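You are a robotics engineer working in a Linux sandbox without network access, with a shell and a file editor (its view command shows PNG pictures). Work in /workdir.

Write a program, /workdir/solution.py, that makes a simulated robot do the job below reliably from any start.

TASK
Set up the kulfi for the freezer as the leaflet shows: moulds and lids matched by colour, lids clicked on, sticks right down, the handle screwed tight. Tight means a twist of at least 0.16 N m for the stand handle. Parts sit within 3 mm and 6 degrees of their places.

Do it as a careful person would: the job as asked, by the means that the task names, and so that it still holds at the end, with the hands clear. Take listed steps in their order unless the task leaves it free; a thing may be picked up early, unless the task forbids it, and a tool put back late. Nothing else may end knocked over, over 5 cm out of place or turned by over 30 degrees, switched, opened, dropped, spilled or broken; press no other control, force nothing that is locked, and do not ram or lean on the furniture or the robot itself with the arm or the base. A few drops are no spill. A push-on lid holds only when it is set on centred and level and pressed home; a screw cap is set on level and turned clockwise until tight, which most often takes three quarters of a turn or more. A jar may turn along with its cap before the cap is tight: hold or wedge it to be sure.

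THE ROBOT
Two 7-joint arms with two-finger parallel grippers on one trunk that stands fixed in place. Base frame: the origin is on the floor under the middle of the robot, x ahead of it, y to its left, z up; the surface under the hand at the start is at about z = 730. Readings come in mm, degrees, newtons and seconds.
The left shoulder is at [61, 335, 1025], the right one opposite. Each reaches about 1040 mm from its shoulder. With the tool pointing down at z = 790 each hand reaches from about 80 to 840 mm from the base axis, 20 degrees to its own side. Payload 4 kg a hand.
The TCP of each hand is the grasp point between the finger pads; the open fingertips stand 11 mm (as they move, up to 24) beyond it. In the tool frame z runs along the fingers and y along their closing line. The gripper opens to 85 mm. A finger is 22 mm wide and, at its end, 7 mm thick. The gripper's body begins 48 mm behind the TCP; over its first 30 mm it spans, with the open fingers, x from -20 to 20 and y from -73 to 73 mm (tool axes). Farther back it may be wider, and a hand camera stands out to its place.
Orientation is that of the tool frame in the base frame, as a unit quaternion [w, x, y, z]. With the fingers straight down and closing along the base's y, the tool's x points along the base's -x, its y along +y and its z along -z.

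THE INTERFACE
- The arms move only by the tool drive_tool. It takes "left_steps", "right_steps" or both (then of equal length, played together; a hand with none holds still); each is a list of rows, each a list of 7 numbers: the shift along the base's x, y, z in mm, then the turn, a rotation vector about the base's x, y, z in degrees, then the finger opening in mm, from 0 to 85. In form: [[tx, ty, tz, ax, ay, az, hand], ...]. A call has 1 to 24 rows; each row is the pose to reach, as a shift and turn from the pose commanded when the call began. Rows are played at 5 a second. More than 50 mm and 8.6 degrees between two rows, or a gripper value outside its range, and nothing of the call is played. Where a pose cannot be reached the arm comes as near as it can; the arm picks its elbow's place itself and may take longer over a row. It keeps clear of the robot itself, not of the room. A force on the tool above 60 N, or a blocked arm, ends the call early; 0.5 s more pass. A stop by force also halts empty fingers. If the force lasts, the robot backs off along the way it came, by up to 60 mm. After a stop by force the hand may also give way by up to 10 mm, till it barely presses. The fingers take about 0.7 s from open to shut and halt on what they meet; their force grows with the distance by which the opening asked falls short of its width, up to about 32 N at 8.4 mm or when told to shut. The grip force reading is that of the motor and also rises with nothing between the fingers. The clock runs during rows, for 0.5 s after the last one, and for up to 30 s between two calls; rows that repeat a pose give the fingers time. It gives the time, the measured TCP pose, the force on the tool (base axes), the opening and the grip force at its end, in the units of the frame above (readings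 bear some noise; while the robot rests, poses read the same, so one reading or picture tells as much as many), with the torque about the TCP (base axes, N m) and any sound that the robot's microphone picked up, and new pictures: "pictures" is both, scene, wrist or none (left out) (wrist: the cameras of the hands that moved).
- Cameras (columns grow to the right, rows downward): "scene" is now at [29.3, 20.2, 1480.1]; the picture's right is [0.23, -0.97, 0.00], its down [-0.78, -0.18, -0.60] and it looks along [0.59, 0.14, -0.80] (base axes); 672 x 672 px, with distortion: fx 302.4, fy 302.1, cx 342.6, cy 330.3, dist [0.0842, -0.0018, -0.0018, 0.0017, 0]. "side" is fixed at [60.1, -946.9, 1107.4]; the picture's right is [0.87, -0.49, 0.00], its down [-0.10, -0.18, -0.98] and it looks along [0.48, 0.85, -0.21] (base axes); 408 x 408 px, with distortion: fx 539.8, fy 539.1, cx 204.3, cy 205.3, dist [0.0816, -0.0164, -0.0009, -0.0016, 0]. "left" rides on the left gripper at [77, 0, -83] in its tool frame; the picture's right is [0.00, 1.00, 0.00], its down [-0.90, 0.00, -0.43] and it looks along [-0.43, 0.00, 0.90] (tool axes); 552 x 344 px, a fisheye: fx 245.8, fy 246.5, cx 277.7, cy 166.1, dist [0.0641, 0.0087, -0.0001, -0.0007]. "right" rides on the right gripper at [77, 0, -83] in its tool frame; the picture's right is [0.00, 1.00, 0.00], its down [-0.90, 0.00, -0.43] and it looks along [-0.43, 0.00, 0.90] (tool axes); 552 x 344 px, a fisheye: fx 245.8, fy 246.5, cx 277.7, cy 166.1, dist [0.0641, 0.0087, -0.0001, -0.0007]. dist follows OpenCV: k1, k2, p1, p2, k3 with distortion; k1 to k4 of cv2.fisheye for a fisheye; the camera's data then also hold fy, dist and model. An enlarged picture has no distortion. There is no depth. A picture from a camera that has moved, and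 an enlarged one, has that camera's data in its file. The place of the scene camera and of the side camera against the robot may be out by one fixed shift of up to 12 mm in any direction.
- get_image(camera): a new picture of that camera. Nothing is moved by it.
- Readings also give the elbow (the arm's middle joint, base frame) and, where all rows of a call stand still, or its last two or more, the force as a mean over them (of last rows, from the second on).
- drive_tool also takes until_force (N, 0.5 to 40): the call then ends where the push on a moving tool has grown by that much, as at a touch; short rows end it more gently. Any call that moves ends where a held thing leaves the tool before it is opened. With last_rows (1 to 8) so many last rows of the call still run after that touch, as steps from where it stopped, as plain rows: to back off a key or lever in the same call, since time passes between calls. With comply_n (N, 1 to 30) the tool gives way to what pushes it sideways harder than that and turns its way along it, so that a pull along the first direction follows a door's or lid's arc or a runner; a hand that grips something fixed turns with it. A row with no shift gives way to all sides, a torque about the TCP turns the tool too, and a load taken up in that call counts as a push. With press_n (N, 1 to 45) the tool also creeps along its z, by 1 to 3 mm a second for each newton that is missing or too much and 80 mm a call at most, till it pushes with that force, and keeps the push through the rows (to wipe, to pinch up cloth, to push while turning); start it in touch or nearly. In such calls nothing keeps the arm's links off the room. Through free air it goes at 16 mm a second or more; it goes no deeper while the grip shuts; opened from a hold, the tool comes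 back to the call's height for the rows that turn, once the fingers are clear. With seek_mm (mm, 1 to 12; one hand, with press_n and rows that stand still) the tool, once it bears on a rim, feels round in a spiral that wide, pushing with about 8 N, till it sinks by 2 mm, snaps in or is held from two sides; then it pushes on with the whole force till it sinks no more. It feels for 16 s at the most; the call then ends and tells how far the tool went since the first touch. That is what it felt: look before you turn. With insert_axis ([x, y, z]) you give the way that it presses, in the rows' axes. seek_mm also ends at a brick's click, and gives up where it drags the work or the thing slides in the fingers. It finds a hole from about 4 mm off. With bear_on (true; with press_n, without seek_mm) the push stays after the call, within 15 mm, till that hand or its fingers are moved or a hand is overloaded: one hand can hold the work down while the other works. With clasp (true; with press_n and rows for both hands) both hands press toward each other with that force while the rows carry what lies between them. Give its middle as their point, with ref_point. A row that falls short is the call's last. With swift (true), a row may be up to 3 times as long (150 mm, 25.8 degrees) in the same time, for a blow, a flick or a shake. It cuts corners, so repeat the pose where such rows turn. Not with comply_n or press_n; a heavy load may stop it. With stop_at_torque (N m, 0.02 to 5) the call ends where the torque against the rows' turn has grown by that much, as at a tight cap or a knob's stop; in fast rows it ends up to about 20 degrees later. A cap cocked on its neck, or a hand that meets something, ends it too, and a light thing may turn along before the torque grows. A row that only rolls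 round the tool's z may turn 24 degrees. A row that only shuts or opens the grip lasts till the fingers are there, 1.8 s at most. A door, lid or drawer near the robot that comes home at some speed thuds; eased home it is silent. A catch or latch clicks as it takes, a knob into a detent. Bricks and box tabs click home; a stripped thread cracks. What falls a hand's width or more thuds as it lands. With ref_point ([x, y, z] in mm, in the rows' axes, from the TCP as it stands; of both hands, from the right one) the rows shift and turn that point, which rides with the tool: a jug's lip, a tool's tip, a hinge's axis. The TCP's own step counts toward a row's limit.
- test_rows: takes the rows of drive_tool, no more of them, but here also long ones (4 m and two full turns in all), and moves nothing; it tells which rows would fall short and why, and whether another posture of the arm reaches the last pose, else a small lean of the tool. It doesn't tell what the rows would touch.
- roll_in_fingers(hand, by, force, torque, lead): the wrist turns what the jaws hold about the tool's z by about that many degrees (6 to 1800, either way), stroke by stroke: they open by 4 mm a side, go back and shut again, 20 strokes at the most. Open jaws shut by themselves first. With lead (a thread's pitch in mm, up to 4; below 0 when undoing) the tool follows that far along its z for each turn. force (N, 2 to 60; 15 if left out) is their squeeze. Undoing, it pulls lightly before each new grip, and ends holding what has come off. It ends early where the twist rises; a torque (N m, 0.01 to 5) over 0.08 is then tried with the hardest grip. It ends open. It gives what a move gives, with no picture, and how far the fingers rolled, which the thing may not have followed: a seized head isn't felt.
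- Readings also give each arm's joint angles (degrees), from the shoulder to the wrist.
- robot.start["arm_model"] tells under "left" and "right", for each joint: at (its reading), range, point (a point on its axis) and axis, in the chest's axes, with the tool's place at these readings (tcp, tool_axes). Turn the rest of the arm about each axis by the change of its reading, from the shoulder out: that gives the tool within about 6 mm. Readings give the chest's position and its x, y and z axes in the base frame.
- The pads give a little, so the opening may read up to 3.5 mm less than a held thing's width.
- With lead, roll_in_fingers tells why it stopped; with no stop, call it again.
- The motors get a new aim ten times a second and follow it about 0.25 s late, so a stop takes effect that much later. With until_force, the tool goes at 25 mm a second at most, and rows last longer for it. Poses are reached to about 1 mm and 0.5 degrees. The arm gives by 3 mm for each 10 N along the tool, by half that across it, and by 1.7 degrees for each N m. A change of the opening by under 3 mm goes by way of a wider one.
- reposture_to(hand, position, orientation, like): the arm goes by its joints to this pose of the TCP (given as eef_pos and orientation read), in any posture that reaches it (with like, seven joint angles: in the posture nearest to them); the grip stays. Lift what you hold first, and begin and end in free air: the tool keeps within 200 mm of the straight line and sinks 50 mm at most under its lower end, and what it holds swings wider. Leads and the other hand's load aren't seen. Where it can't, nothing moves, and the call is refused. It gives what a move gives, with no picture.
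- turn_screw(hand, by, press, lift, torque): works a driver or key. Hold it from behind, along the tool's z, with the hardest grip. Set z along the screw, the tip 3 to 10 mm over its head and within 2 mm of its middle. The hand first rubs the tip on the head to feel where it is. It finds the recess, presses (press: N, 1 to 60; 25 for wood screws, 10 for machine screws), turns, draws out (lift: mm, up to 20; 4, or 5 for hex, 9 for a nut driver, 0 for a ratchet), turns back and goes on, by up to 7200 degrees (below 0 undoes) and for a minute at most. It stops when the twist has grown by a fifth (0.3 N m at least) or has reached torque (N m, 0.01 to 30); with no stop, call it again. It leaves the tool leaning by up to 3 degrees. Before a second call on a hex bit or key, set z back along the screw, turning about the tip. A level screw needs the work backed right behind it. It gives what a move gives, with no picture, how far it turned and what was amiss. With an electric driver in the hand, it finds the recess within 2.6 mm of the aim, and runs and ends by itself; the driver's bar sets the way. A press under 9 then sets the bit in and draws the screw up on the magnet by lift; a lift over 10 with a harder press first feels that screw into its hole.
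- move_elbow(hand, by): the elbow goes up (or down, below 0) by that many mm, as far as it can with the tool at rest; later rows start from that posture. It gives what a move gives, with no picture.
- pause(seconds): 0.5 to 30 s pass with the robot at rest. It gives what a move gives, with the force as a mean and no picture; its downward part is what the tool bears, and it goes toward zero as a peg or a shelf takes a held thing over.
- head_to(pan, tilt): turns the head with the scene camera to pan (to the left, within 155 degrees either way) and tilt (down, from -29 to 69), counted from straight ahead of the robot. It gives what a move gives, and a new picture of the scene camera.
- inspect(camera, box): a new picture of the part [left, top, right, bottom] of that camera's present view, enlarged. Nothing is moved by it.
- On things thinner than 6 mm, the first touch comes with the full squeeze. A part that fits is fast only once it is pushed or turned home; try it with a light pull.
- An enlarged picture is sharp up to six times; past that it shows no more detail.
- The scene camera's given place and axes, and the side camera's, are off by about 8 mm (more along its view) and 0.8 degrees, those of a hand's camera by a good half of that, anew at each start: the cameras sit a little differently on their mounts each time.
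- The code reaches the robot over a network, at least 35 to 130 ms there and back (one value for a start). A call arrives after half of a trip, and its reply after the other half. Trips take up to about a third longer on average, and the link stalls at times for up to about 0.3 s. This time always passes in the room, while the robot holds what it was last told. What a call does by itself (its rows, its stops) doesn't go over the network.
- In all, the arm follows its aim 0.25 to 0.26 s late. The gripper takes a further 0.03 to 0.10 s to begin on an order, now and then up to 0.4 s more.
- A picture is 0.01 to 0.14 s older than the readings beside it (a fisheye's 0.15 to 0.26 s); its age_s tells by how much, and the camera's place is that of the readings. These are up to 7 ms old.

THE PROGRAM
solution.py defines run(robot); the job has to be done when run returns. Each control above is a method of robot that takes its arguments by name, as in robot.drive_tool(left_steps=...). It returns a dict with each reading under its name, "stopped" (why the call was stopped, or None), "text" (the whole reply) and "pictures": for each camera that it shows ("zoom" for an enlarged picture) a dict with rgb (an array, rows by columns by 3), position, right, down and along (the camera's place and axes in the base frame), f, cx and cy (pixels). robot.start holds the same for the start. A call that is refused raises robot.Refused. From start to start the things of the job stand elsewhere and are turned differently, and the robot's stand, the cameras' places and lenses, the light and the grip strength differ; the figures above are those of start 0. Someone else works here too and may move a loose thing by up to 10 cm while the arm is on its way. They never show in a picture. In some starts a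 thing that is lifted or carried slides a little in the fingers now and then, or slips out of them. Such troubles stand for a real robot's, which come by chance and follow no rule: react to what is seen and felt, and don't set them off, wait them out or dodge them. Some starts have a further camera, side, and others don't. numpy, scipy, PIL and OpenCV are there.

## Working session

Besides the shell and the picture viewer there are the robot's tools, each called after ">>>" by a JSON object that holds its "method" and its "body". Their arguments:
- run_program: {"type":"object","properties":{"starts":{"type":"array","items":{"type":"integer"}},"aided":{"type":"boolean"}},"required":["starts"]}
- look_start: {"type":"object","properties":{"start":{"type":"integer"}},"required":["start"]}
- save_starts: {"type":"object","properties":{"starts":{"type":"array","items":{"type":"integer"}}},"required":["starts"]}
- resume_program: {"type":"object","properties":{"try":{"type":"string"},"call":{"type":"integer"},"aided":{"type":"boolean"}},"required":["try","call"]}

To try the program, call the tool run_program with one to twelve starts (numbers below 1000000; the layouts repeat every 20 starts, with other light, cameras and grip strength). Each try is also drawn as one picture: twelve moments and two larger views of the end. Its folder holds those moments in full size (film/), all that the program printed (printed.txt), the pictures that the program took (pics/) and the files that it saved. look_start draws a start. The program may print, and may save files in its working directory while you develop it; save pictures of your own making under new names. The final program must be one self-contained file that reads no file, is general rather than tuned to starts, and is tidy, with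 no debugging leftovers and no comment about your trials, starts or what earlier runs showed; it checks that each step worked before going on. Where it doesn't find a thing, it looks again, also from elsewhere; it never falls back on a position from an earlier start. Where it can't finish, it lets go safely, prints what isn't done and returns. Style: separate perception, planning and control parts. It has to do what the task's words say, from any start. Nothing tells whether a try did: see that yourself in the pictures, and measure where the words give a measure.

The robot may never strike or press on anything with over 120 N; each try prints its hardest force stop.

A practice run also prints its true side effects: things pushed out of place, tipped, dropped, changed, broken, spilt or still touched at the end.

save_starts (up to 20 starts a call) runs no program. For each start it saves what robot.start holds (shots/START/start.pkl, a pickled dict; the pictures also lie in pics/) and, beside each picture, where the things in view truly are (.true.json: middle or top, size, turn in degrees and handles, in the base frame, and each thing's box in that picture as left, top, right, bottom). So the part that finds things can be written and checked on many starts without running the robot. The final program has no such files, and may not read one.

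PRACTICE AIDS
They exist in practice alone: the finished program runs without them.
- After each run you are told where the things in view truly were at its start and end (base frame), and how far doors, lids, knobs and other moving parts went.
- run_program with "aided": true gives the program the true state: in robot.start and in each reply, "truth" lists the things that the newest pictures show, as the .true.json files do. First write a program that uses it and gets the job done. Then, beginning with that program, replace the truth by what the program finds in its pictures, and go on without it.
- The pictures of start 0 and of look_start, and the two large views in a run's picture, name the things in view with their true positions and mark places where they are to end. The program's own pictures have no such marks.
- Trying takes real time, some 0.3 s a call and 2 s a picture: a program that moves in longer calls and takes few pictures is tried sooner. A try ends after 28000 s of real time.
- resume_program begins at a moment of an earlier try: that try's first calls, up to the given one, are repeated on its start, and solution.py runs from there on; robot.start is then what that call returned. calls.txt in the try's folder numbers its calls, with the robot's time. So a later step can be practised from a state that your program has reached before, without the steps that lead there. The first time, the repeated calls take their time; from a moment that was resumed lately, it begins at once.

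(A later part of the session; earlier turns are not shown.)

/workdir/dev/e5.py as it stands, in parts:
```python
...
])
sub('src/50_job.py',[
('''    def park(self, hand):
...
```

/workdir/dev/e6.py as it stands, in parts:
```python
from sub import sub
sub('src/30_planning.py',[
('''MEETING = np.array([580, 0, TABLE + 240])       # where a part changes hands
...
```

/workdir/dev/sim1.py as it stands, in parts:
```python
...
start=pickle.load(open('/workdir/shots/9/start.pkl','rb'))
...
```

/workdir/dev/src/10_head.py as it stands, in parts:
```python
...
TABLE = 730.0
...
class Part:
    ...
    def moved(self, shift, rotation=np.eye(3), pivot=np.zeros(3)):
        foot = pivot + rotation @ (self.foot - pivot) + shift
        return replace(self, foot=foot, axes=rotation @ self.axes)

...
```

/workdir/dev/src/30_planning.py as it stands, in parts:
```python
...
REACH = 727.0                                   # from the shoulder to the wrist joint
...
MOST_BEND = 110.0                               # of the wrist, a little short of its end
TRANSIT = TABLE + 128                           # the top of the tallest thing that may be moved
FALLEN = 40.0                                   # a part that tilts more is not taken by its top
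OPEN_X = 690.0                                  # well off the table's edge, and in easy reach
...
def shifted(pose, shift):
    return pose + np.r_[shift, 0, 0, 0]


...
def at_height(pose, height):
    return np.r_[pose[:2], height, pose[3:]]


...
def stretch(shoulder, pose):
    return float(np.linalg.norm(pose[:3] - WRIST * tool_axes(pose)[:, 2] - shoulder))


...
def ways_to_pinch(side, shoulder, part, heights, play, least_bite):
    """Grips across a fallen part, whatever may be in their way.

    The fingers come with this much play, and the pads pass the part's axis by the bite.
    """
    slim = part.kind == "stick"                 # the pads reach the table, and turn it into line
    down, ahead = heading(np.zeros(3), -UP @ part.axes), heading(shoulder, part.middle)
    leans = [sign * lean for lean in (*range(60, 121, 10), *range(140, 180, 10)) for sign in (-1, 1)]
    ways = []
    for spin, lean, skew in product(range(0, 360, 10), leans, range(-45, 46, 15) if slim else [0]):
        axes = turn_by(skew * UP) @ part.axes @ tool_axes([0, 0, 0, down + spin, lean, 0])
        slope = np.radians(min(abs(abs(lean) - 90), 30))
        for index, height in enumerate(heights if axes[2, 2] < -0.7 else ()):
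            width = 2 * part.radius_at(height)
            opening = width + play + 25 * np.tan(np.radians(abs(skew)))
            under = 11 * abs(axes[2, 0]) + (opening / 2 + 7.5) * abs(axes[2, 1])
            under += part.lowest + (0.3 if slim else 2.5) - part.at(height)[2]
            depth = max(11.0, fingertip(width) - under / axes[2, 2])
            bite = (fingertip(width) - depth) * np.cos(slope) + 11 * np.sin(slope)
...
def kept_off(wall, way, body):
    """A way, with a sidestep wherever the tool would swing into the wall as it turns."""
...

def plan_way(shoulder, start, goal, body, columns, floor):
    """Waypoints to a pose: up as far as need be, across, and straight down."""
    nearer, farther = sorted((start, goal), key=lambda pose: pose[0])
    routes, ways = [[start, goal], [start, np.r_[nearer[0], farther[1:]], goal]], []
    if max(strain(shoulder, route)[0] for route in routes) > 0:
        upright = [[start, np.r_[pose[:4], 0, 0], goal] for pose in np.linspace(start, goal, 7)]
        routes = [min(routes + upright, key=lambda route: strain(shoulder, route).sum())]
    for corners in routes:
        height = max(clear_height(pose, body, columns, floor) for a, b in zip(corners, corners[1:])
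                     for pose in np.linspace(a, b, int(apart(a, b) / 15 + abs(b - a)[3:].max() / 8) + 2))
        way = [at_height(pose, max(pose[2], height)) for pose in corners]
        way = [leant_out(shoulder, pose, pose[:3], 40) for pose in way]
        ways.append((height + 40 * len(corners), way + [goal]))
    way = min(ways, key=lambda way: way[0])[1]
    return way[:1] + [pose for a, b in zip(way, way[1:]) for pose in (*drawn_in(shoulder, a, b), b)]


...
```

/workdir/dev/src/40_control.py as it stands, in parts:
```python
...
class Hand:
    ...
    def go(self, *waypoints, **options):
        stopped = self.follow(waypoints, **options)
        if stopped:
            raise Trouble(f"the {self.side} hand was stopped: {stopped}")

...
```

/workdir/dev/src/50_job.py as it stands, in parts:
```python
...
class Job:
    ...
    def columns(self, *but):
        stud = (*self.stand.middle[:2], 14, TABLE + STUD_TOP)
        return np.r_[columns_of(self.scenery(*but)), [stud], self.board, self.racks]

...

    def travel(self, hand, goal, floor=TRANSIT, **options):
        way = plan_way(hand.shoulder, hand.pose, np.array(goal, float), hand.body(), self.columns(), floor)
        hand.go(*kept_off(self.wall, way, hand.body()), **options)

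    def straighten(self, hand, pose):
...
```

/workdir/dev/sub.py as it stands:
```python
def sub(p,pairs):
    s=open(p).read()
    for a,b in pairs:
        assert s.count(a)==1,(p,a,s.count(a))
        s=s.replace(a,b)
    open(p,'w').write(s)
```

```bash
cd /workdir/dev; cat > /tmp/p.py <<'E'
from sub import sub
sub('src/30_planning.py',[
('''def plan_way(shoulder, start, goal, body, columns, floor):
    """Waypoints to a pose: up as far as need be, across, and straight down."""
    nearer, farther = sorted((start, goal), key=lambda pose: pose[0])
    routes, ways = [[start, goal], [start, np.r_[nearer[0], farther[1:]], goal]], []
''','''def off_the_edge(shoulder, start, goal):
    """Corners of a way that bows toward the table's middle, so that a load is over the table."""
    corners = []
    for share in (0.25, 0.75):
        pose = start + share * (goal - start)
        spare = REACH - 10 - stretch(shoulder, at_height(pose, max(start[2], goal[2], TRANSIT + 100)))
        bow = min(OPEN_X - pose[0], 0.5 * abs(goal[1] - start[1]), spare)
        corners += [shifted(pose, (bow, 0, 0))] * int(bow > 20)
    return [start, *corners, goal]


def plan_way(shoulder, start, goal, body, columns, floor, laden):
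    """Waypoints to a pose: up as far as need be, across, and straight down."""
    nearer, farther = sorted((start, goal), key=lambda pose: pose[0])
    routes = [off_the_edge(shoulder, start, goal) if laden else [start, goal],
              [start, np.r_[nearer[0], farther[1:]], goal]]
'''),
('''    for corners in routes:
''','''    ways = []
    for index, corners in enumerate(routes):
'''),
('''(height + 40 * len(corners), way + [goal])''','''(height + 40 * index, way + [goal])'''),
('''TRANSIT = TABLE + 128                           # the top of the tallest thing that may be moved
''','''TRANSIT = TABLE + 128                           # the top of the tallest loose thing
CARRY = TABLE + 92                              # and of the tallest that stands outside a rack
'''),
])
sub('src/50_job.py',[
('''    def travel(self, hand, goal, floor=TRANSIT, **options):
        way = plan_way(hand.shoulder, hand.pose, np.array(goal, float), hand.body(), self.columns(), floor)
        hand.go(*kept_off(self.wall, way, hand.body()), **options)
''','''    def travel(self, hand, goal, floor=None, **options):
        """Goes to a pose, over all that was seen and over the floor: things may have been moved."""
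        laden, body = hand.load is not None, hand.body()
        floor = floor or (CARRY if laden else TRANSIT)
        way = plan_way(hand.shoulder, hand.pose, np.array(goal, float), body, self.columns(), floor, laden)
        hand.go(*kept_off(self.wall, way, body), **options)
'''),
])
E
./py /tmp/p.py; awk 'length>110{print FILENAME": "FNR}' src/*.py; ./py sim1.py | tail -2; grep -n "FAULT\|SEATED.*mould\|!!\|PUT BACK\|FALLEN\|<< examine\|RESCUE" ../runs/037_start41/log.txt | cut -c1-170 | grep -v "FAULT None"; grep -h "SEATED.*mould\|!!\|<< examine" ../runs/037_start45/log.txt | cut -c1-170
```

```text
Done. The handle is tightened to 0.50 N m.
258 1982
48: 113.6 FAULT swing+
53: 116.6 !! sight Trouble the green mould slipped out of the left hand
54: 116.6 !! put_in Trouble the green mould slipped out of the left hand
75: 142.6    FALLEN [15, 16, 14, 19, 18, 17] ('green mould(733.6,371.0,737.5 t37.3 s0.85)', array([729.9, 344.6, 772.6]), array([-0.08, -0.6 ,  0.8 ])) 58 s
85: 188.7    FALLEN [20, 21, 22] ('green mould(733.5,370.6,738.2 t36.1 s0.86)', array([730.7, 344.8, 773.7]), array([-0.06, -0.59,  0.81])) 4 s
86: 188.7 << examine green mould(733.5,370.6,738.2 t36.1 s0.86) mid [730.7 344.8 773.7] axis [-0.06 -0.59  0.81]
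92: 203.2 !! pick Trouble the green mould is no longer where it was seen
112: 229.1    FALLEN [26, 25, 29, 24, 28, 27] ('green mould(733.5,370.8,737.6 t36.7 s0.87)', array([729.8, 344.8, 772.9]), array([-0.09, -0.59,  0.8 ])) 30 s
113: 229.1    FALLEN [26, 25, 29, 24, 28, 27] ('orange mould(517.4,408.8,729.9 t0.7 s0.82)', array([517.8, 408.4, 773.9]), array([ 0.01, -0.01,  1.  ])) 36 s
123: 275.5    FALLEN [30, 31, 32] ('green mould(733.5,371.0,737.9 t36.9 s0.89)', array([730.6, 344.7, 773.1]), array([-0.07, -0.6 ,  0.8 ])) 3 s
124: 275.5 << examine green mould(733.5,371.0,737.9 t36.9 s0.89) mid [730.57 344.71 773.11] axis [-0.07 -0.6   0.8 ]
159: 308.9    SEATED 35 mould 0 [ 1.  -0.6  0. ] s0.98
168: 322.6 << examine orange mould(517.4,409.1,728.0 t0.7 s0.82) mid [517.76 408.73 772.02] axis [ 0.01 -0.01  1.  ]
204: 348.8    SEATED 41 mould 4 [ 0.3  1.1 -0.4] s0.92
217: 361.4 FAULT swing-
239: 374.6    SEATED 44 mould 3 [-7.8  0.1 -0.3] s0.60
240: 374.6 !! put_in Trouble the green mould stands askew
260: 399.9    FALLEN [46, 47, 45, 50, 49, 48] ('green mould(690.5,316.9,736.5 t6.2 s0.70)', array([685.8, 316.2, 780.3]), array([-0.11, -0.02,  0.99])) 90 s
270: 446.1    FALLEN [51, 52, 53] ('green mould(693.5,316.5,737.6 t8.0 s0.77)', array([687.3, 316.3, 781.1]), array([-0.14, -0.01,  0.99])) 2 s
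271: 446.1 << examine green mould(693.5,316.5,737.6 t8.0 s0.77) mid [687.35 316.25 781.14] axis [-0.14 -0.01  0.99]
305: 475.1    SEATED 56 mould 3 [ 0.8 -0.1 -0.1] s0.93
318: 487.6 FAULT open
327: 491.6 PUT BACK to None
362: 571.9 << examine pink mould(688.5,651.7,729.6 t0.0 s0.88) mid [688.45 651.66 773.64] axis [0. 0. 1.]
395: 599.1    SEATED 70 mould 2 [-0.8  0.2 -0.2] s0.94
406: 612.8 !! pick Trouble the pink mould slipped out of the left hand
436: 684.8 << examine pink mould(520.7,567.1,729.1 t0.0 s0.81) mid [520.74 567.14 773.06] axis [0. 0. 1.]
470: 711.6    SEATED 83 mould 5 [-0.4  0.5 -0.1] s0.84
505: 737.5    SEATED 86 mould 1 [ 0.1 -0.4 -0.1] s0.93
525: 758.2    SEATED 88 mould 1 [ 0.1 -0.4 -0.3] s0.99
548: 780.4 FAULT open
556: 784.5    SEATED 90 mould 0 [ 0.6 -0.6  0.1] s0.96
559: 784.5 PUT BACK to None
593: 858.6 << examine green lid(689.3,-66.8,730.5 t0.0 s0.94) mid [689.29 -66.82 740.  ] axis [0. 0. 1.]
613: 880.7    SEATED 101 mould 0 [ 0.6 -0.6  0.1] s0.98
649: 911.9    SEATED 103 mould 4 [ 0.3  1.1 -0. ] s0.93
677: 938.8    SEATED 105 mould 2 [-0.6  0.5 -0.1] s0.96
710: 965.4    SEATED 107 mould 5 [-0.6  0.7 -0.1] s0.96
742: 997.3    SEATED 109 mould 3 [ 0.6 -0.1 -0. ] s0.98
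764:1028.3 FAULT home
777:1032.8 PUT BACK to stick(549.3,-78.1,734.8 t1.6 s1.00)
815:1099.4 << examine stick(551.6,-76.2,736.4 t4.9 s0.88) mid [553.87 -81.07 798.67] axis [ 0.04 -0.08  1.  ]
861:1148.1 << examine stick(551.3,-4.8,736.0 t2.9 s0.90) mid [553.76  -6.86 798.42] axis [ 0.04 -0.03  1.  ]
909:1192.6 FAULT wrong
922:1197.0 PUT BACK to stick(552.6,-41.1,734.9 t3.4 s1.00)
951:1230.6    FALLEN [139, 140, 138, 143, 142, 141] ('stick(705.8,-52.7,733.2 t90.2 s0.84)', array([678.7,   3.6, 733. ]), array([-0.43,  0.9 , -0.  ])) 65 s
961:1276.3    FALLEN [144, 145, 146] ('stick(706.2,-53.0,733.8 t90.1 s0.95)', array([679.5,   3.5, 733.8]), array([-0.43,  0.9 , -0.  ])) 7 s
962:1276.3 << examine stick(706.2,-53.0,733.8 t90.1 s0.95) mid [679.47   3.48 733.76] axis [-0.43  0.9  -0.  ]
963:1276.3    RESCUE ('right', 'h', 55, 'open', 28, array([677.8,   1.9, 757.1, 100.3,  19.9,  -0. ]), 'cost', np.float64(3.8), 'axis(tool)', array([-0.91,  0.26, -0.33])
976:1305.8 !! hand_over Trouble the stick slipped out of the right hand
997:1332.7    FALLEN [149, 148, 152, 147, 151, 150] ('stick(679.6,-56.7,733.6 t89.6 s0.84)', array([669.7,   5. , 734. ]), array([-0.16,  0.99,  0.01])) 44 s
1007:1378.7    FALLEN [153, 154, 155] ('stick(660.7,66.9,734.2 t90.0 s0.95)', array([670.1,   5.1, 734.1]), array([ 0.15, -0.99, -0.  ])) 7 s
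1008:1378.7 << examine stick(660.7,66.9,734.2 t90.0 s0.95) mid [670.14   5.13 734.12] axis [ 0.15 -0.99 -0.  ]
1009:1378.7    RESCUE ('right', 'h', 55, 'open', 21, array([672.5, -10.7, 757.5, -81.4, -20. ,  -0. ]), 'cost', np.float64(3.1), 'axis(tool)', array([-0.94,  0.  ,  0.34]
1180:1537.9 FAULT open
1188:1541.0 PUT BACK to None
1221:1604.5 << examine handle(689.9,72.8,730.0 t0.2 s0.92) mid [689.93  72.56 789.03] axis [ 0. -0.  1.]
 119.3    SEATED 15 mould 1 [-0.9 -0.7  0.3] s0.94
 140.2 !! sight Trouble the green mould slipped out of the left hand
 140.2 !! put_in Trouble the green mould slipped out of the left hand
 212.7 << examine green mould(679.2,117.2,796.6 t84.3 s0.86) mid [674.08  73.73 800.94] axis [-0.12 -0.99  0.1 ]
 247.6    SEATED 28 mould 5 [ 0.1 -1.   0. ] s0.92
 260.2 << examine green mould(679.2,117.1,796.7 t84.7 s0.83) mid [674.05  73.62 800.76] axis [-0.12 -0.99  0.09]
 302.0    SEATED 35 mould 4 [-2.3  6.7 -0.1] s0.80
 302.0 !! put_in Trouble the orange mould stands askew
 373.7 << examine green mould(679.6,117.1,796.1 t83.6 s0.83) mid [674.36  73.74 800.99] axis [-0.12 -0.99  0.11]
 435.8    SEATED 47 mould 0 [-0.8 -0.4  0. ] s0.91
 449.3 << examine orange mould(749.5,41.5,736.8 t8.2 s0.77) mid [747.66  47.49 780.34] axis [-0.04  0.14  0.99]
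 547.5 << examine orange mould(690.0,522.9,729.1 t0.0 s0.87) mid [689.99 522.88 773.05] axis [0. 0. 1.]
 578.5    SEATED 65 mould 4 [ 0.4  0.2 -0.1] s0.90
 604.6    SEATED 68 mould 3 [ 0.7 -0.  -0.1] s0.88
 618.7 !! sight Trouble the pink mould slipped out of the left hand
 618.7 !! put_in Trouble the pink mould slipped out of the left hand
```

```bash
cd /workdir; ls; ls dev dev/src; cp -r dev/src dev/src_037; cat dev/build.sh; wc -l dev/src/*
```

```text
__pycache__
dev
pics
runs
shots
solution.py
start0
dev:
__pycache__
build.sh
cal0.py
cal1.py
cal2.py
cal3.py
collect.py
core0.py
dbg.py
dims.py
e1.py
e2.py
e3.py
e4.py
e5.py
e6.py
hook_drop.py
hook_fault.py
lg.sh
lib0.py
m0.npy
mont.py
off.py
py
sim0.py
sim1.py
src
src_025
src_030
src_032
src_034
sub.py
t1.py
t10.py
t11.py
t12.py
t13.py
t14.py
t15.py
t16.py
t17.py
t18.py
t19.py
t2.py
t20.py
t21.py
t22.py
t23.py
t24.py
t25.py
t26.py
t27.py
t28.py
t29.py
t3.py
t30.py
t31.py
t32.py
t33.py
t4.py
t5.py
t6.py
t7.py
t8.py
t9.py
v

dev/src:
10_head.py
20_perception.py
30_planning.py
40_control.py
50_job.py
#!/bin/bash
# build.sh [final] : joins the sources; without "final" the development hooks are appended
cd /workdir; cat dev/src/*.py > solution.py
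[ "$1" = final ] || cat dev/dbg.py $1 >> solution.py
python3 -m py_compile solution.py
  214 dev/src/10_head.py
  612 dev/src/20_perception.py
  499 dev/src/30_planning.py
  168 dev/src/40_control.py
  482 dev/src/50_job.py
 1975 total
```

```bash
cd /workdir; cat dev/src/10_head.py dev/src/20_perception.py
```

```text
"""Sets up the kulfi moulds for the freezer: moulds, lids, sticks, then the handle.

Lengths are in mm, angles in degrees and forces in N, in the base frame unless said otherwise.
A pose of a hand is the array (x, y, z, yaw, lean, roll): at yaw 0 its camera is on the far
side, and lean tips the fingers from straight down toward the camera's side.
"""
from collections import Counter
from dataclasses import dataclass, field, replace
from itertools import product

import cv2
import numpy as np
from scipy.optimize import least_squares, linear_sum_assignment
from scipy.spatial.transform import Rotation

# ======================================================================================
# The parts and the gripper
# ======================================================================================

TABLE = 730.0
UP = np.array([0.0, 0.0, 1.0])
COLOURS = ("green", "orange", "pink")           # round the stand, anticlockwise, twice
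SIDES = ("left", "right")
STEPS = ("mould", "lid", "stick", "handle")     # in the leaflet's order

# Every part is round. Its section is a polygon of (radius, height), anticlockwise.
SECTIONS = {kind: np.array(corners, float) for kind, corners in {
    "base": [(0, 0), (90, 0), (90, 4), (0, 4)],
    "ring": [(18.5, 0), (25.9, 0), (25.9, 4.9), (19.5, 4.9)],
    "mould": [(0, 0), (12.7, 0), (20.7, 88), (0, 88)],
    "filling": [(5.9, 86), (19, 86), (19, 86.8), (5.9, 86.8)],
    "lid": [(0, 0), (24, 0), (24, 11), (7.8, 14), (7.8, 19), (0, 19)],
    "stick": [(0, 0), (2.1, 0.6), (3, 2.5), (3, 122.5), (2.1, 124.4), (0, 125)],
    "handle": [(0, 0), (11, 0), (11, 22), (7, 30), (7, 98), (15.4, 100), (15.4, 118), (0, 118)],
}.items()}
SLOT_RADIUS = 63.0                              # from the stand's middle to a ring's
STUD_TOP = 68.0                                 # heights are above the table
RACKS = {"mould": (130, 200, 22), "stick": (47, 260, 30)}       # width, length and height
RACK_HEIGHT = RACKS["stick"][2]
RACK_FLOOR = 5.0
SEATS = {"ring": 50.6, "mould": 5.0, "lid": 82.6, "stick": 30.0, "handle": 55.0}


class Trouble(Exception):
    """A step did not work out."""


def unit(vector):
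    return vector / np.maximum(np.linalg.norm(vector, axis=-1, keepdims=True), 1e-9)


def bearing(degrees):
    return np.array([np.cos(np.radians(degrees)), np.sin(np.radians(degrees)), 0.0])


def turn_by(rotation_vector):
    return Rotation.from_rotvec(rotation_vector, degrees=True).as_matrix()


def angle_between(a, b):
    return float(np.degrees(np.arctan2(np.linalg.norm(np.cross(a, b)), a @ b)))


def turn_between(a, b):
    """The least rotation that takes one direction to another."""
    return turn_by(angle_between(a, b) * unit(np.cross(a, b)))


def apart(a, b):
    """Distance between two points as seen from above."""
    return float(np.hypot(a[0] - b[0], a[1] - b[1]))


def tool_axes(pose):
    """The tool's axes, as columns."""
    angles = [pose[3], -pose[4], pose[5]]
    return Rotation.from_euler("ZYX", angles, degrees=True).as_matrix() * [1, -1, -1]


def turn_apart(a, b):
    """The angle between the attitudes of two poses."""
    return float(np.degrees(Rotation.from_matrix(tool_axes(a).T @ tool_axes(b)).magnitude()))


@dataclass(eq=False)
class Part:
    kind: str
    colour: str
    foot: np.ndarray
    axes: np.ndarray = field(default_factory=lambda: np.eye(3))
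    score: float = 0.0
    stray: bool = False                         # it has moved, and was seen only from afar

    @property
    def axis(self):
        return self.axes[:, 2]

    @property
    def radius(self):
        return SECTIONS[self.kind][:, 0].max()

    @property
    def length(self):
        return SECTIONS[self.kind][:, 1].max()

    @property
    def tilt(self):
        return angle_between(self.axis, UP)

    @property
    def middle(self):
        return self.at(self.length / 2)

    @property
    def lowest(self):
        radii, heights = SECTIONS[self.kind].T
        return (self.foot[2] + heights * self.axis[2] - radii * np.hypot(*self.axis[:2])).min()

    @property
    def name(self):
        return f"{self.colour} {self.kind}" if self.colour in COLOURS else self.kind

    def at(self, height):
        return self.foot + height * self.axis

    def moved(self, shift, rotation=np.eye(3), pivot=np.zeros(3)):
        foot = pivot + rotation @ (self.foot - pivot) + shift
        return replace(self, foot=foot, axes=rotation @ self.axes)

    def reversed(self):
        """The part turned end over end, about the middle of its widest stretch."""
        radii, heights = SECTIONS[self.kind].T
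        return self.moved(0, turn_by(180 * self.axes[:, 0]), self.at(heights[radii == self.radius].mean()))

    def radius_at(self, height):
        section = SECTIONS[self.kind]
        return np.interp(height, section[1:-1, 1], section[1:-1, 0], left=-1, right=-1)

    def contains(self, points):
        height = (points - self.foot) @ self.axis
        radius = np.linalg.norm(points - self.foot - height[..., None] * self.axis, axis=-1)
        return (radius < self.radius_at(height)) & (radius >= SECTIONS[self.kind][0, 0])


@dataclass
class Stand:
    middle: np.ndarray
    yaw: float
    slots: list = field(default_factory=lambda: [[] for _ in range(6)])     # the kinds in each
    has_handle: bool = False

    def seat(self, kind, slot):
        """A part in its place."""
        if kind == "handle":
            return Part(kind, "white", self.middle + SEATS[kind] * UP)
        foot = self.middle + SLOT_RADIUS * bearing(self.yaw + 60 * slot) + SEATS[kind] * UP
        return Part(kind, "straw" if kind == "stick" else COLOURS[slot % 3], foot)

    def frame(self):
        return [Part("base", "white", self.middle)] + [self.seat("ring", k) for k in range(6)]

    def contents(self):
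        parts = [self.seat(kind, k) for k in range(6) for kind in self.slots[k]]
        return parts + [self.seat("handle", None)] * self.has_handle

    def vacancies(self, kind):
        """The slots that still lack a part of this kind."""
        if kind == "handle":
            return [] if self.has_handle else [None]
        return [slot for slot in range(6) if kind not in self.slots[slot]]

    def slot_under(self, part):
        """The vacant slot in which this part sits as it should, if there is one."""
        seats = {slot: self.seat(part.kind, slot) for slot in self.vacancies(part.kind)}
        return next((slot for slot, seat in seats.items() if seat.name == part.name and part.tilt < 2.5
                     and np.linalg.norm(seat.middle - part.middle) < 3), None)

    def fill(self, kind, slot):
        if kind == "handle":
            self.has_handle = True
        else:
            self.slots[slot].append(kind)

    def wants(self):
        """The parts that it still lacks, each in its place."""
        return [self.seat(kind, slot) for kind in STEPS for slot in self.vacancies(kind)]

    def follow(self, base):
        """Takes over the place of the base, as fitted from frame()."""
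        self.middle = base.foot
        self.yaw += float(np.degrees(np.arctan2(base.axes[1, 0], base.axes[0, 0])))


def fingertip(gap):
    """How far the fingertips stand beyond the TCP at this opening."""
    return float(np.interp(gap, [0, 30, 48, 60, 85], [23.9, 23.4, 21.1, 18.9, 10.8]))


def gripper_boxes(gap):
    """The gripper and the wrist as boxes (low corner, high corner) in the tool frame."""
    tip, inner = fingertip(gap), gap / 2
    finger = [(11, inner, inner + 7.5, tip - 38, tip),
              (11, inner + 7.5, inner + 13, tip - 38, tip - 18),
              (11, inner + 13, inner + 20, tip - 38, tip - 28),
              (14, inner, inner + 30, tip - 46, tip - 38),
              (20, inner, max(inner + 32, 55), -78, tip - 46)]
    boxes = [((-x, y0, z0), (x, y1, z1)) for x, y0, y1, z0, z1 in finger]
    boxes += [((-x, -y1, z0), (x, -y0, z1)) for x, y0, y1, z0, z1 in finger]
    boxes += [((-38, -42, -140), (38, 42, -62)), ((-46, -46, -230), (46, 46, -140)),
              ((38, -25, -122), (100, 25, -68)), ((46, -45, -178), (85, 45, -138)),
              ((-59, -28, -122), (-38, 28, -82)), ((-62, -62, -370), (62, 62, -230))]
    return np.array(boxes, float)


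# ======================================================================================
# Perception: parts are found by laying their outlines over the hand cameras' pictures
# ======================================================================================

def tint(rgb, colour):
    """How strongly each pixel shows a colour; a step of one is a clear edge."""
    red, green, blue = np.moveaxis(rgb, -1, 0)
    total = red + green + blue + 20
    if colour == "pink":
        return (red + blue - 2 * green) / total / 0.2
    if colour == "green":
        return (2 * green - red - blue) / total / 0.2
    if colour == "orange":
        return np.minimum(red - blue, 2.5 * (green - blue)) / total / 0.17
    if colour == "straw":
        return np.maximum(np.minimum(1.6 * green - blue - 0.6 * red, 4 * (red - green)) / total / 0.05, -0.2)
    return np.log(np.minimum(green, 1.3 * blue) + 15) / 0.3


def sample(image, pixels):
    flat = np.asarray(pixels, np.float32).reshape(-1, pixels.shape[-2], 2)
    values = cv2.remap(image, flat, None, cv2.INTER_LINEAR, borderMode=cv2.BORDER_REPLICATE)
    return values.reshape(pixels.shape[:-1] + image.shape[2:])


class Camera:
    """A hand's camera: its lens, its given place on the tool, and the error of that place."""

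    def __init__(self, picture, pose):
        axes = tool_axes(pose)
        self.lens = picture
        self.offset = (picture["position"] - pose[:3]) @ axes
        self.axes = np.array([picture["right"], picture["down"], picture["along"]]) @ axes
        self.error = np.zeros(6)                # shift and turn, in the camera's own axes

    def box_round(self, pose, centre, radius):
        """The square of the fisheye picture that shows a ball."""
        ray = self.axes @ ((centre - pose[:3]) @ tool_axes(pose) - self.offset)
        angle = np.arctan2(np.hypot(*ray[:2]), ray[2])
        bent = angle * (1 + np.polyval([*self.lens["dist"][::-1], 0], angle ** 2))
        middle = self.lens["f"] * bent * unit(ray[:2]) + [self.lens["cx"], self.lens["cy"]]
        size = np.array(self.lens["rgb"].shape[1::-1]) - 1
        half = min(self.lens["f"] * np.arctan(radius / np.linalg.norm(ray)), size.min() / 2)
        middle = np.clip(middle, half, size - half)
        return [int(edge) for edge in (*(middle - half), *(middle + half))]


class View:
    """An enlarged picture of a hand's camera, with the hand's state when it was taken."""

    def __init__(self, picture, camera, pose, gap):
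        self.picture, self.camera, self.pose, self.gap = picture, camera, pose, gap
        self.rgb = cv2.GaussianBlur(picture["rgb"].astype(np.float32), (0, 0), 0.6)
        self.tints = {}

    def tint(self, colour):
        if colour not in self.tints:
            self.tints[colour] = tint(self.rgb, colour).astype(np.float32)
        return self.tints[colour]

    def optics(self, error=None):
        """The camera's true place, and the matrix that takes a ray to a pixel."""
        error = self.camera.error if error is None else error
        picture = self.picture
        axes = np.array([picture["right"], picture["down"], picture["along"]])
        lens = np.array([[picture["f"], 0, picture["cx"]], [0, picture["f"], picture["cy"]], UP])
        return picture["position"] + error[:3] @ axes, lens @ turn_by(error[3:]).T @ axes

    @property
    def eye(self):
        return self.optics()[0]

    def project(self, points, error=None):
        eye, matrix = self.optics(error)
        rays = (points - eye) @ matrix.T
        return rays[..., :2] / np.maximum(rays[..., 2:], 1.0)

    def in_frame(self, pixels):
        return ((pixels > 3) & (pixels < np.array(self.rgb.shape[1::-1]) - 4)).all(-1)

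    def behind_fingers(self, points, gap=None):
        axes = tool_axes(self.pose)
        eye = (self.eye - self.pose[:3]) @ axes
        rays = (points - self.eye) @ axes + 1e-9
        fingers = gripper_boxes(self.gap if gap is None else gap)[:10] + np.outer([-1, 1], [1.2, 0.3, 1.2])
        times = (fingers - eye) / rays[..., None, None, :]
        enter, leave = times.min(-2).max(-1), times.max(-2).min(-1)
        return ((enter < leave) & (enter < 1.02) & (leave > 0)).any(-1)


def silhouette(part, eye, spacing):
    """Points where rays from the eye graze the part, and the outward direction at each."""
    section = SECTIONS[part.kind]
    sides = np.roll(section, -1, 0) - section
    normals = unit(sides[:, ::-1] * [1, -1])
    local = (eye - part.foot) @ part.axes
    distance, azimuth = max(np.hypot(*local[:2]), 1e-6), np.arctan2(local[1], local[0])
    rows = []                                   # radius, height, angle, normal in the section
    for i, (radius, height) in enumerate(section):
        before, after = normals[i - 1], normals[i]
        if radius > 0 and before[0] * after[1] > before[1] * after[0]:
            count = max(8, int(2 * np.pi * radius / spacing))
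            angle = np.linspace(0, 2 * np.pi, count, endpoint=False)
            ray = np.c_[distance * np.cos(angle - azimuth) - radius, np.full(count, local[2] - height)]
            normal = unit(np.abs(ray @ after)[:, None] * before + np.abs(ray @ before)[:, None] * after)
            rim = np.c_[np.tile((radius, height), (count, 1)), angle, normal]
            rows.append(rim[(ray @ before > 0) != (ray @ after > 0)])
        if after[0] > 1e-6:
            cosine = (radius - after[1] * (local[2] - height) / after[0]) / distance
            ray = unit(np.array([np.sqrt(max(distance ** 2 - radius ** 2, 0)), local[2] - height]))
            count = int(np.linalg.norm(sides[i]) * max(ray[0], 0.3) / spacing + 0.5)
            for sign in (-1, 1) if abs(cosine) < 1 and count else ():
                line = section[i] + np.outer((np.arange(count) + 0.5) / count, sides[i])
                rows.append(np.c_[line, np.tile((azimuth + sign * np.arccos(cosine), *after), (count, 1))])
    radius, height, angle, outward, upward = np.concatenate(rows).T
    cos, sin = np.cos(angle), np.sin(angle)
    points = np.c_[radius * cos, radius * sin, height] @ part.axes.T + part.foot
    return points, np.c_[outward * cos, outward * sin, upward] @ part.axes.T


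def outline(part, eye, spacing, others=(), floor=-np.inf):
    """The silhouette, less what is hidden and what stands against its own colour."""
    points, normals = silhouette(part, eye, spacing)
    steps = np.r_[-90:-20:5, -20:20:1.5, 20:120:4]
    rays = (points + 0.8 * normals)[:, None] + unit(eye - points)[:, None] * steps[:, None]
    keep = points[:, 2] > floor
    for other in (part, *others):
        span = steps > (-np.inf if other.colour == part.colour else 0)
        keep &= ~other.contains(rays[:, span]).any(1)
    return points[keep], normals[keep]


def scan(view, part, shifts, reach, others=(), floor=-np.inf):
< truncated lines 348-562 >
...pot(*(taken[:, :2] - place[:2]).T) > taken[:, 2] + max(part.radius - 14, 4)).all():
                here = fit_standing(views, here, [*found, *stand.frame(), *stand.contents()])
                fitted.append(replace(here, score=has_its_colour(views, here) * (here.score + score) / 2))
        fitted.sort(key=lambda other: -other.score)
        found.extend(other for other in fitted[:wanted.count(part.name)] if other.score > least + 0.15)

    for lid in (Part("lid", colour, TABLE * UP) for colour in COLOURS):
        if lid.name in wanted:
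            take(lid, score_map(views, lid, places), 0.55)
    foot = (TABLE + RACK_FLOOR / 2) * UP
    if stand.vacancies("mould"):
        filled = score_map(views, Part("filling", "cream", foot), places)
        for mould in (Part("mould", colour, foot) for colour in COLOURS):
            wall = cv2.dilate(score_map(views, mould, places, hidden_below(mould)), np.ones((3, 3)))
            take(mould, 0.6 * filled + 0.4 * wall, 0.52)
    handle = Part("handle", "white", foot)
    take(handle, score_map(views, handle, places, hidden_below(handle)), 0.45)
    stick = Part("stick", "straw", (TABLE + RACK_FLOOR) * UP)
    racked = np.zeros(places.shape[:2], bool)
    for x, y, radius, _ in racks[racks[:, 3] == TABLE + RACKS["stick"][2]]:
        racked |= np.hypot(places[..., 0] - x, places[..., 1] - y) < radius + 10
    take(stick, racked * score_map(views, stick, places, TABLE + 70), 0.35)
    return found


def fit_fallen(views, ray, guess, known):
    """Fits a part of which one view has shown the outline, but neither distance nor slope."""
    shifts = np.arange(-20, 130, 3)[:, None] * ray / ray[2]
    hinge, limit = unit(np.cross(ray, guess.axis)), 180 if guess.kind == "lid" else 65
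    guesses = []
    for swing in np.arange(-limit, limit, 400 / guess.length):
        swung = guess.moved(0, turn_by(swing * hinge), guess.middle)
        scores = np.array([scan(view, swung, shifts, 2.0) for view in views])
        scores = np.nansum(scores, 0) / (np.isfinite(scores).sum(0) + 0.5)
        scores[swung.lowest + shifts[:, 2] < TABLE - 5] = 0
        guesses.append(replace(swung.moved(shifts[scores.argmax()]), score=scores.max()))
    guesses.sort(key=lambda other: -other.score)
    return max((fit_loosely(views, other, known) for other in guesses[:3]), key=lambda other: other.score)


def circle_on(part, radius, height):
    return part.at(height) + radius * np.array([bearing(angle) for angle in range(0, 360, 10)]) @ part.axes.T


def fit_loosely(views, part, known):
    """Fits a part in any attitude. Its score also tells how well its colour stands out."""
    part = fit(views, [part], freedom_of(3, 3, 3, 4, 4, 4), known, pivot=part.middle, windows=(6, 4, 2.5))[0]
    contrasts = np.array([scan(view, part, np.zeros((1, 3)), 2.0, known)[0] for view in views])
    contrast = np.nansum(contrasts) / (np.isfinite(contrasts).sum() + 0.3)
    if part.kind == "lid":                      # unlike a mould's filling, its face is coloured
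        levels = [0.0]
        for view in views:
            face = view.project(circle_on(part, 14, 11))
            levels.extend(sample(view.tint(part.colour), face)[view.in_frame(face)])
        filling = 1.2 if part.colour == "orange" else 0.5
        contrast *= np.clip((np.percentile(levels, 72) - filling) / 0.4, 0, 1)
    return replace(part, score=(part.score + contrast) / 2 - 0.02 * max(0.0, TABLE - 4 - part.lowest))


def right_way_round(views, lid, known):
    """A lid's outline is much the same from both sides, but its hollow has a bright rim."""
    lid = lid if lid.axis[2] > 0 else lid.reversed()
    rim, hollow = (np.array([sample(view.rgb, view.project(circle_on(lid, radius, 11))).mean(1)
                             for view in views]) for radius in (22.5, 18.5))
    return fit_loosely(views, lid.reversed() if np.median(rim / (hollow + 1)) > 1.3 else lid, known)


def mistaken_for(guess, known):
    """Whether a guess has been fitted to a part that is already known."""
    if guess.kind == known.kind and apart(guess.middle, known.middle) < guess.radius + 3:
        return True
    return known.contains(np.array([guess.at(share * guess.length) for share in (0.65, 0.9)])).any()


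def resting_shapes(part):
    """The attitudes in which a part may come to rest, each over the origin at the table's height."""
    if part.kind == "lid":
        attitudes = [*product((45, 90), range(0, 360, 30)), (0, 0)]
    else:
        attitudes = list(product([87], np.arange(0, 360, 500 / part.length + part.radius / 4)))
        attitudes += [(0, 0), (180, 0)] * (part.kind != "stick")
    shapes = []
    for tilt, yaw in attitudes:
        axes = turn_by(tilt * bearing(yaw))
        shape = replace(part, foot=-part.length / 2 * axes[:, 2], axes=axes)
        shapes.append(shape.moved((TABLE + (0 if tilt % 180 else 10) - shape.lowest) * UP))
    return shapes


def find_fallen(views, likely, places, known, board):
    """A dropped part, or None. It may be in one of the likely poses, or lie anywhere."""
    part, shapes = likely[0], resting_shapes(likely[0])
    alike = [other for other in known if other.colour == part.colour]
    found = [fit_loosely(views, guess, known) for guess in likely]
    for view in views:
        maps = np.array([score_map([view], shape, places, tile_size=100) for shape in shapes])
        guesses = []
        for index in peaks(maps.max(0), places, 0.4, 25):
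            guess = shapes[maps[:, index[0], index[1]].argmax()].moved(places[index])
            ray = unit(view.eye - guess.middle)
            line = guess.middle + np.arange(-20, 200, 2.0)[:, None] * ray
            on_board = (np.hypot(*(board[:, :2] - guess.middle[:2]).T) < 15).any()
            if not on_board and not any(other.contains(line).any() for other in alike):
                guesses.append((ray, guess))
        found += [fit_fallen(views, ray, guess, known) for ray, guess in guesses[:5]]
        found = [guess for guess in found if not any(mistaken_for(guess, other) for other in alike)]
        best = max(found, key=lambda other: other.score, default=None)
        if best is not None and best.score > 0.72:
            break
    if best is None or best.score < 0.58:
        return None
    return right_way_round(views, best, known) if part.kind == "lid" and abs(best.axis[2]) > 0.5 else best


def find_wall(view, stand, places):
    """The y of the pale wall at the table's left end, or of where the picture ends."""
    places = places[np.abs(places[:, 0, 0] - 800) < 150][:, places[0, :, 1] > stand.middle[1] + 380]
    pixels = view.project(places + TABLE * UP)
    level = np.median(sample(view.tint("white"), pixels), 0)[view.in_frame(pixels).mean(0) > 0.5]
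    rise = level[6:] - level[:-6]
    return float(places[0, rise.argmax() + 3 if rise.max() > 0.8 else len(level) - 1, 1]) + 6


def find_board(views, stand, places):
    """The leaflet, as upright columns (x, y, radius, top): a wide pale area that leans back."""
    lightest = np.full(places.shape[:2], np.inf)
    for view in views:
        pixels = view.project(places + TABLE * UP)
        level = np.where(view.in_frame(pixels), sample(view.tint("white"), pixels), np.nan)
        ahead = places[..., 0] > stand.middle[0] - SLOT_RADIUS
        lightest = np.fmin(lightest, level - np.nanpercentile(level[ahead], 25))
    pale = (lightest > 1.2) & np.isfinite(lightest) & (places[..., 0] > stand.middle[0])
    pale &= np.linalg.norm((places - stand.middle)[..., :2], axis=-1) > 105
    step = places[1, 0, 0] - places[0, 0, 0]
    count, labels, stats, _ = cv2.connectedComponentsWithStats(pale.astype(np.uint8))
    if count < 2 or stats[1:, cv2.CC_STAT_AREA].max() * step ** 2 < 10000:
        return np.zeros((0, 4))
    board = labels == 1 + stats[1:, cv2.CC_STAT_AREA].argmax()
    board = np.maximum.accumulate(board, 0)
    depth = np.cumsum(board, 0) * step
    every = np.s_[::int(15 / step), ::int(15 / step)]
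    keep = board[every] & (depth[every] < 150)
    tops = TABLE + np.minimum(20 + 2.4 * depth[every][keep], 280)
    return np.c_[places[every][keep][:, :2], np.full(len(tops), 11.0), tops]


def find_racks(views, stand, places):
    """The wooden racks, as upright columns: the brownest rectangles of their sizes."""
    wood, seen = np.zeros((2, *places.shape[:2]), np.float32)
    for view in views:
        pixels = view.project(places + (TABLE + RACK_HEIGHT) * UP)
        wood += view.in_frame(pixels) * np.clip(sample(view.tint("orange"), pixels), 0, 1)
        seen += view.in_frame(pixels)
    wood /= seen + 0.2
    remoteness = np.linalg.norm((places - stand.middle)[..., :2], axis=-1) / 2000
    span = (places[1, 0, 0] - places[0, 0, 0]) * np.arange(-64, 65)
    columns = []
    for *size, height in RACKS.values():
        half, best = np.array(size) / 2, (0.0, None, None)
        for axes in (turn_by(yaw * UP) for yaw in range(0, 180, 2)):
            outside = (np.abs(grid(span, span) @ axes)[..., :2] - half).max(-1)
            inner, outer = (outside <= 0) & (outside > -12), (outside > 0) & (outside < 12)
            contrast = cv2.filter2D(wood, -1, inner / inner.sum() - outer / outer.sum()) - remoteness
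            if contrast.max() > best[0]:
                best = (contrast.max(), places[np.unravel_index(contrast.argmax(), contrast.shape)], axes)
        if best[0] > 0.1:
            cells = grid(*(np.linspace(12 - h, h - 12, int(h / 9.5)) for h in half)).reshape(-1, 3)
            columns += [(x, y, 15, TABLE + height) for x, y, _ in best[1] + cells @ best[2].T]
    return np.array(columns).reshape(-1, 4)


def find_near(view, part, others, floor=-np.inf, radius=10):
    """Shifts a part to the best match within a few mm, as a start for a fit."""
    span = np.arange(-radius, radius + 0.1)
    shifts = grid(span, span).reshape(-1, 3)
    scores = scan(view, part, shifts, 1.5, others, floor)
    if not np.isfinite(scores[0]):
        return part
    return part.moved(shifts[np.argmax(scores - 0.005 * np.linalg.norm(shifts, axis=1))])


def find_seated(view, stand, kind, slot, others):
    """Fits a part that is in its place in the stand. A mould is known by its filling."""
    part = stand.seat(kind, slot)
    others = [other for other in (*stand.frame(), *stand.contents(), *others)
              if other.kind != kind or apart(other.foot, part.foot) > 1]
    if kind == "mould":
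        part = filling_of(part)
    return fit([view], [find_near(view, part, others, radius=7)], freedom_of(3, 3, 0.5, 0, 0, 0), others,
               windows=(2.5, 2) if kind == "mould" else (5, 3, 2.5))[0]


def squared_up(part, pose, height):
    """The part as the pads leave it when they close on it at this height: midway between them."""
    across, pivot = tool_axes(pose)[:, 1], part.at(height)
    rotation = turn_between(part.axis, part.axis - across * (across @ part.axis))
    return part.moved(across * (across @ (pose[:3] - pivot)), rotation, pivot)


def find_held(view, part, grip_point, axes, others):
    """The pose of a part in a tool with these axes. It counts as slid if that fits clearly better."""

    def settle(guess):
        swing = 8 if part.kind == "lid" else 1.5
        return fit([view], [guess], freedom_of(2, 1, 2, 1, swing, 0, axes=axes), others,
                   pivot=grip_point, windows=(7, 4, 2.5, 2.5))[0]

    def evidence(guess, handicap=0.0):
        points, _ = outline(guess, view.eye, 1.5, others)
        return (~view.behind_fingers(points)).sum() * (guess.score - 0.3 - handicap)

    best = settle(part)
    if best.score > (0.85 if part.kind == "lid" else 0.74):
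        return best
    shifts = grid(np.arange(-12, 12.1, 1.2), np.arange(-8, 20.1, 1.2)).reshape(-1, 3) @ axes[:, [0, 2, 1]].T
    guesses, step = [], min(5.0, 200 / part.length)
    for swing in step * np.arange(-int(25 / step), int(25 / step) + 1):
        swung = part.moved(0, turn_by(swing * axes[:, 1]), grip_point)
        scores = np.nan_to_num(scan(view, swung, shifts, 1.5, others))
        scores -= 0.005 * (np.linalg.norm(shifts, axis=1) + abs(swing))
        guesses.append(replace(swung.moved(shifts[scores.argmax()]), score=scores.max()))
    guesses.sort(key=lambda guess: -guess.score)
    slid = max(map(settle, guesses[:5]), key=evidence)
    return slid if slid.score > max(best.score, 0.5) + 0.1 and evidence(slid, 0.1) > evidence(best) else best


def find_slide(view, stick):
    """How far a held stick has slid down: its upper end shows dark in the slit between the pads."""
    heights = np.arange(98, 142, 0.5)
    level = np.log(sample(view.rgb, view.project(stick.foot + np.outer(heights, stick.axis))).mean(1) + 8)
    rise = level[6:] - level[:-6]
    slant = np.linalg.norm(np.cross(stick.axis, unit(view.eye - stick.at(stick.length))))
    slide = stick.length - 4.5 + stick.radius / slant - heights[3 + rise.argmax()]
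    return slide if rise.max() > 0.8 and slide > 3 + 2 / slant else 0.0


def find_tip(view, stick, grip_point):
    """The pose of a held stick, from where its rounded end stands out against what is behind."""
    axes = tool_axes(view.pose)
    guesses = [stick.moved(0, turn_by(swing * axes[:, 1] + skew * axes[:, 0]), grip_point)
               for swing in np.arange(-18, 18.1, 0.2) for skew in np.arange(-1, 1.1, 0.2)]
    shafts = np.array([guess.at(np.arange(2.5, 80, 4)[:, None]) for guess in guesses])
    ends, in_sight = shafts[:, 0], ~view.behind_fingers(shafts, gap=0)
    ahead = unit(np.cross(axes[:, 1], ends - view.eye))[:, None]
    angles = np.radians([-90, -90, -90, -55, -20, 0, 20, 55, 90, 90, 90])[:, None]
    back = np.array([7, 4, 1, 0, 0, 0, 0, 0, 1, 4, 7])[:, None]
    outward = np.cos(angles) * ahead + np.sin(angles) * axes[:, 1]
    inside, outside = (view.project(ends[:, None] - back * ahead + radius * outward)
                       for radius in (2.0, 4.2))
    colours, behind, along = (np.log(sample(view.rgb, pixels) + 12)
                              for pixels in (inside, outside, view.project(shafts)))
    colour = np.median(colours, 1, keepdims=True)
    contrast, unevenness = (np.linalg.norm(colours - other, axis=2) for other in (behind, colour))
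    evidence = np.tanh(contrast / 0.35) - np.tanh(unevenness / 0.5)
    scores = np.min([evidence[:, group].mean(1) for group in (np.s_[:4], np.s_[4:7], np.s_[7:])], 0)
    red, green, blue = colour[:, 0].T
    scores *= view.in_frame(outside).all(1) & (red > green + 0.05) & (green > blue + 0.1) & (green > 3.9)
    scores *= (in_sight & (np.ptp(along - colour, axis=2) > 0.3)).sum(1) < 2
    scores -= 0.25 * ~in_sight[:, 0]            # the slit between the pads shows little
    ranks = scores - 0.006 * np.linalg.norm(ends - stick.at(2.5), axis=1)
    best = ranks.argmax()
    near = (np.linalg.norm(ends - ends[best], axis=1) < 1.5) & (scores >= scores[best] - 0.1)
    middle = np.linalg.norm(ends - ends[near].mean(0), axis=1).argmin()
    return replace(guesses[middle], score=float(ranks[best]))
```

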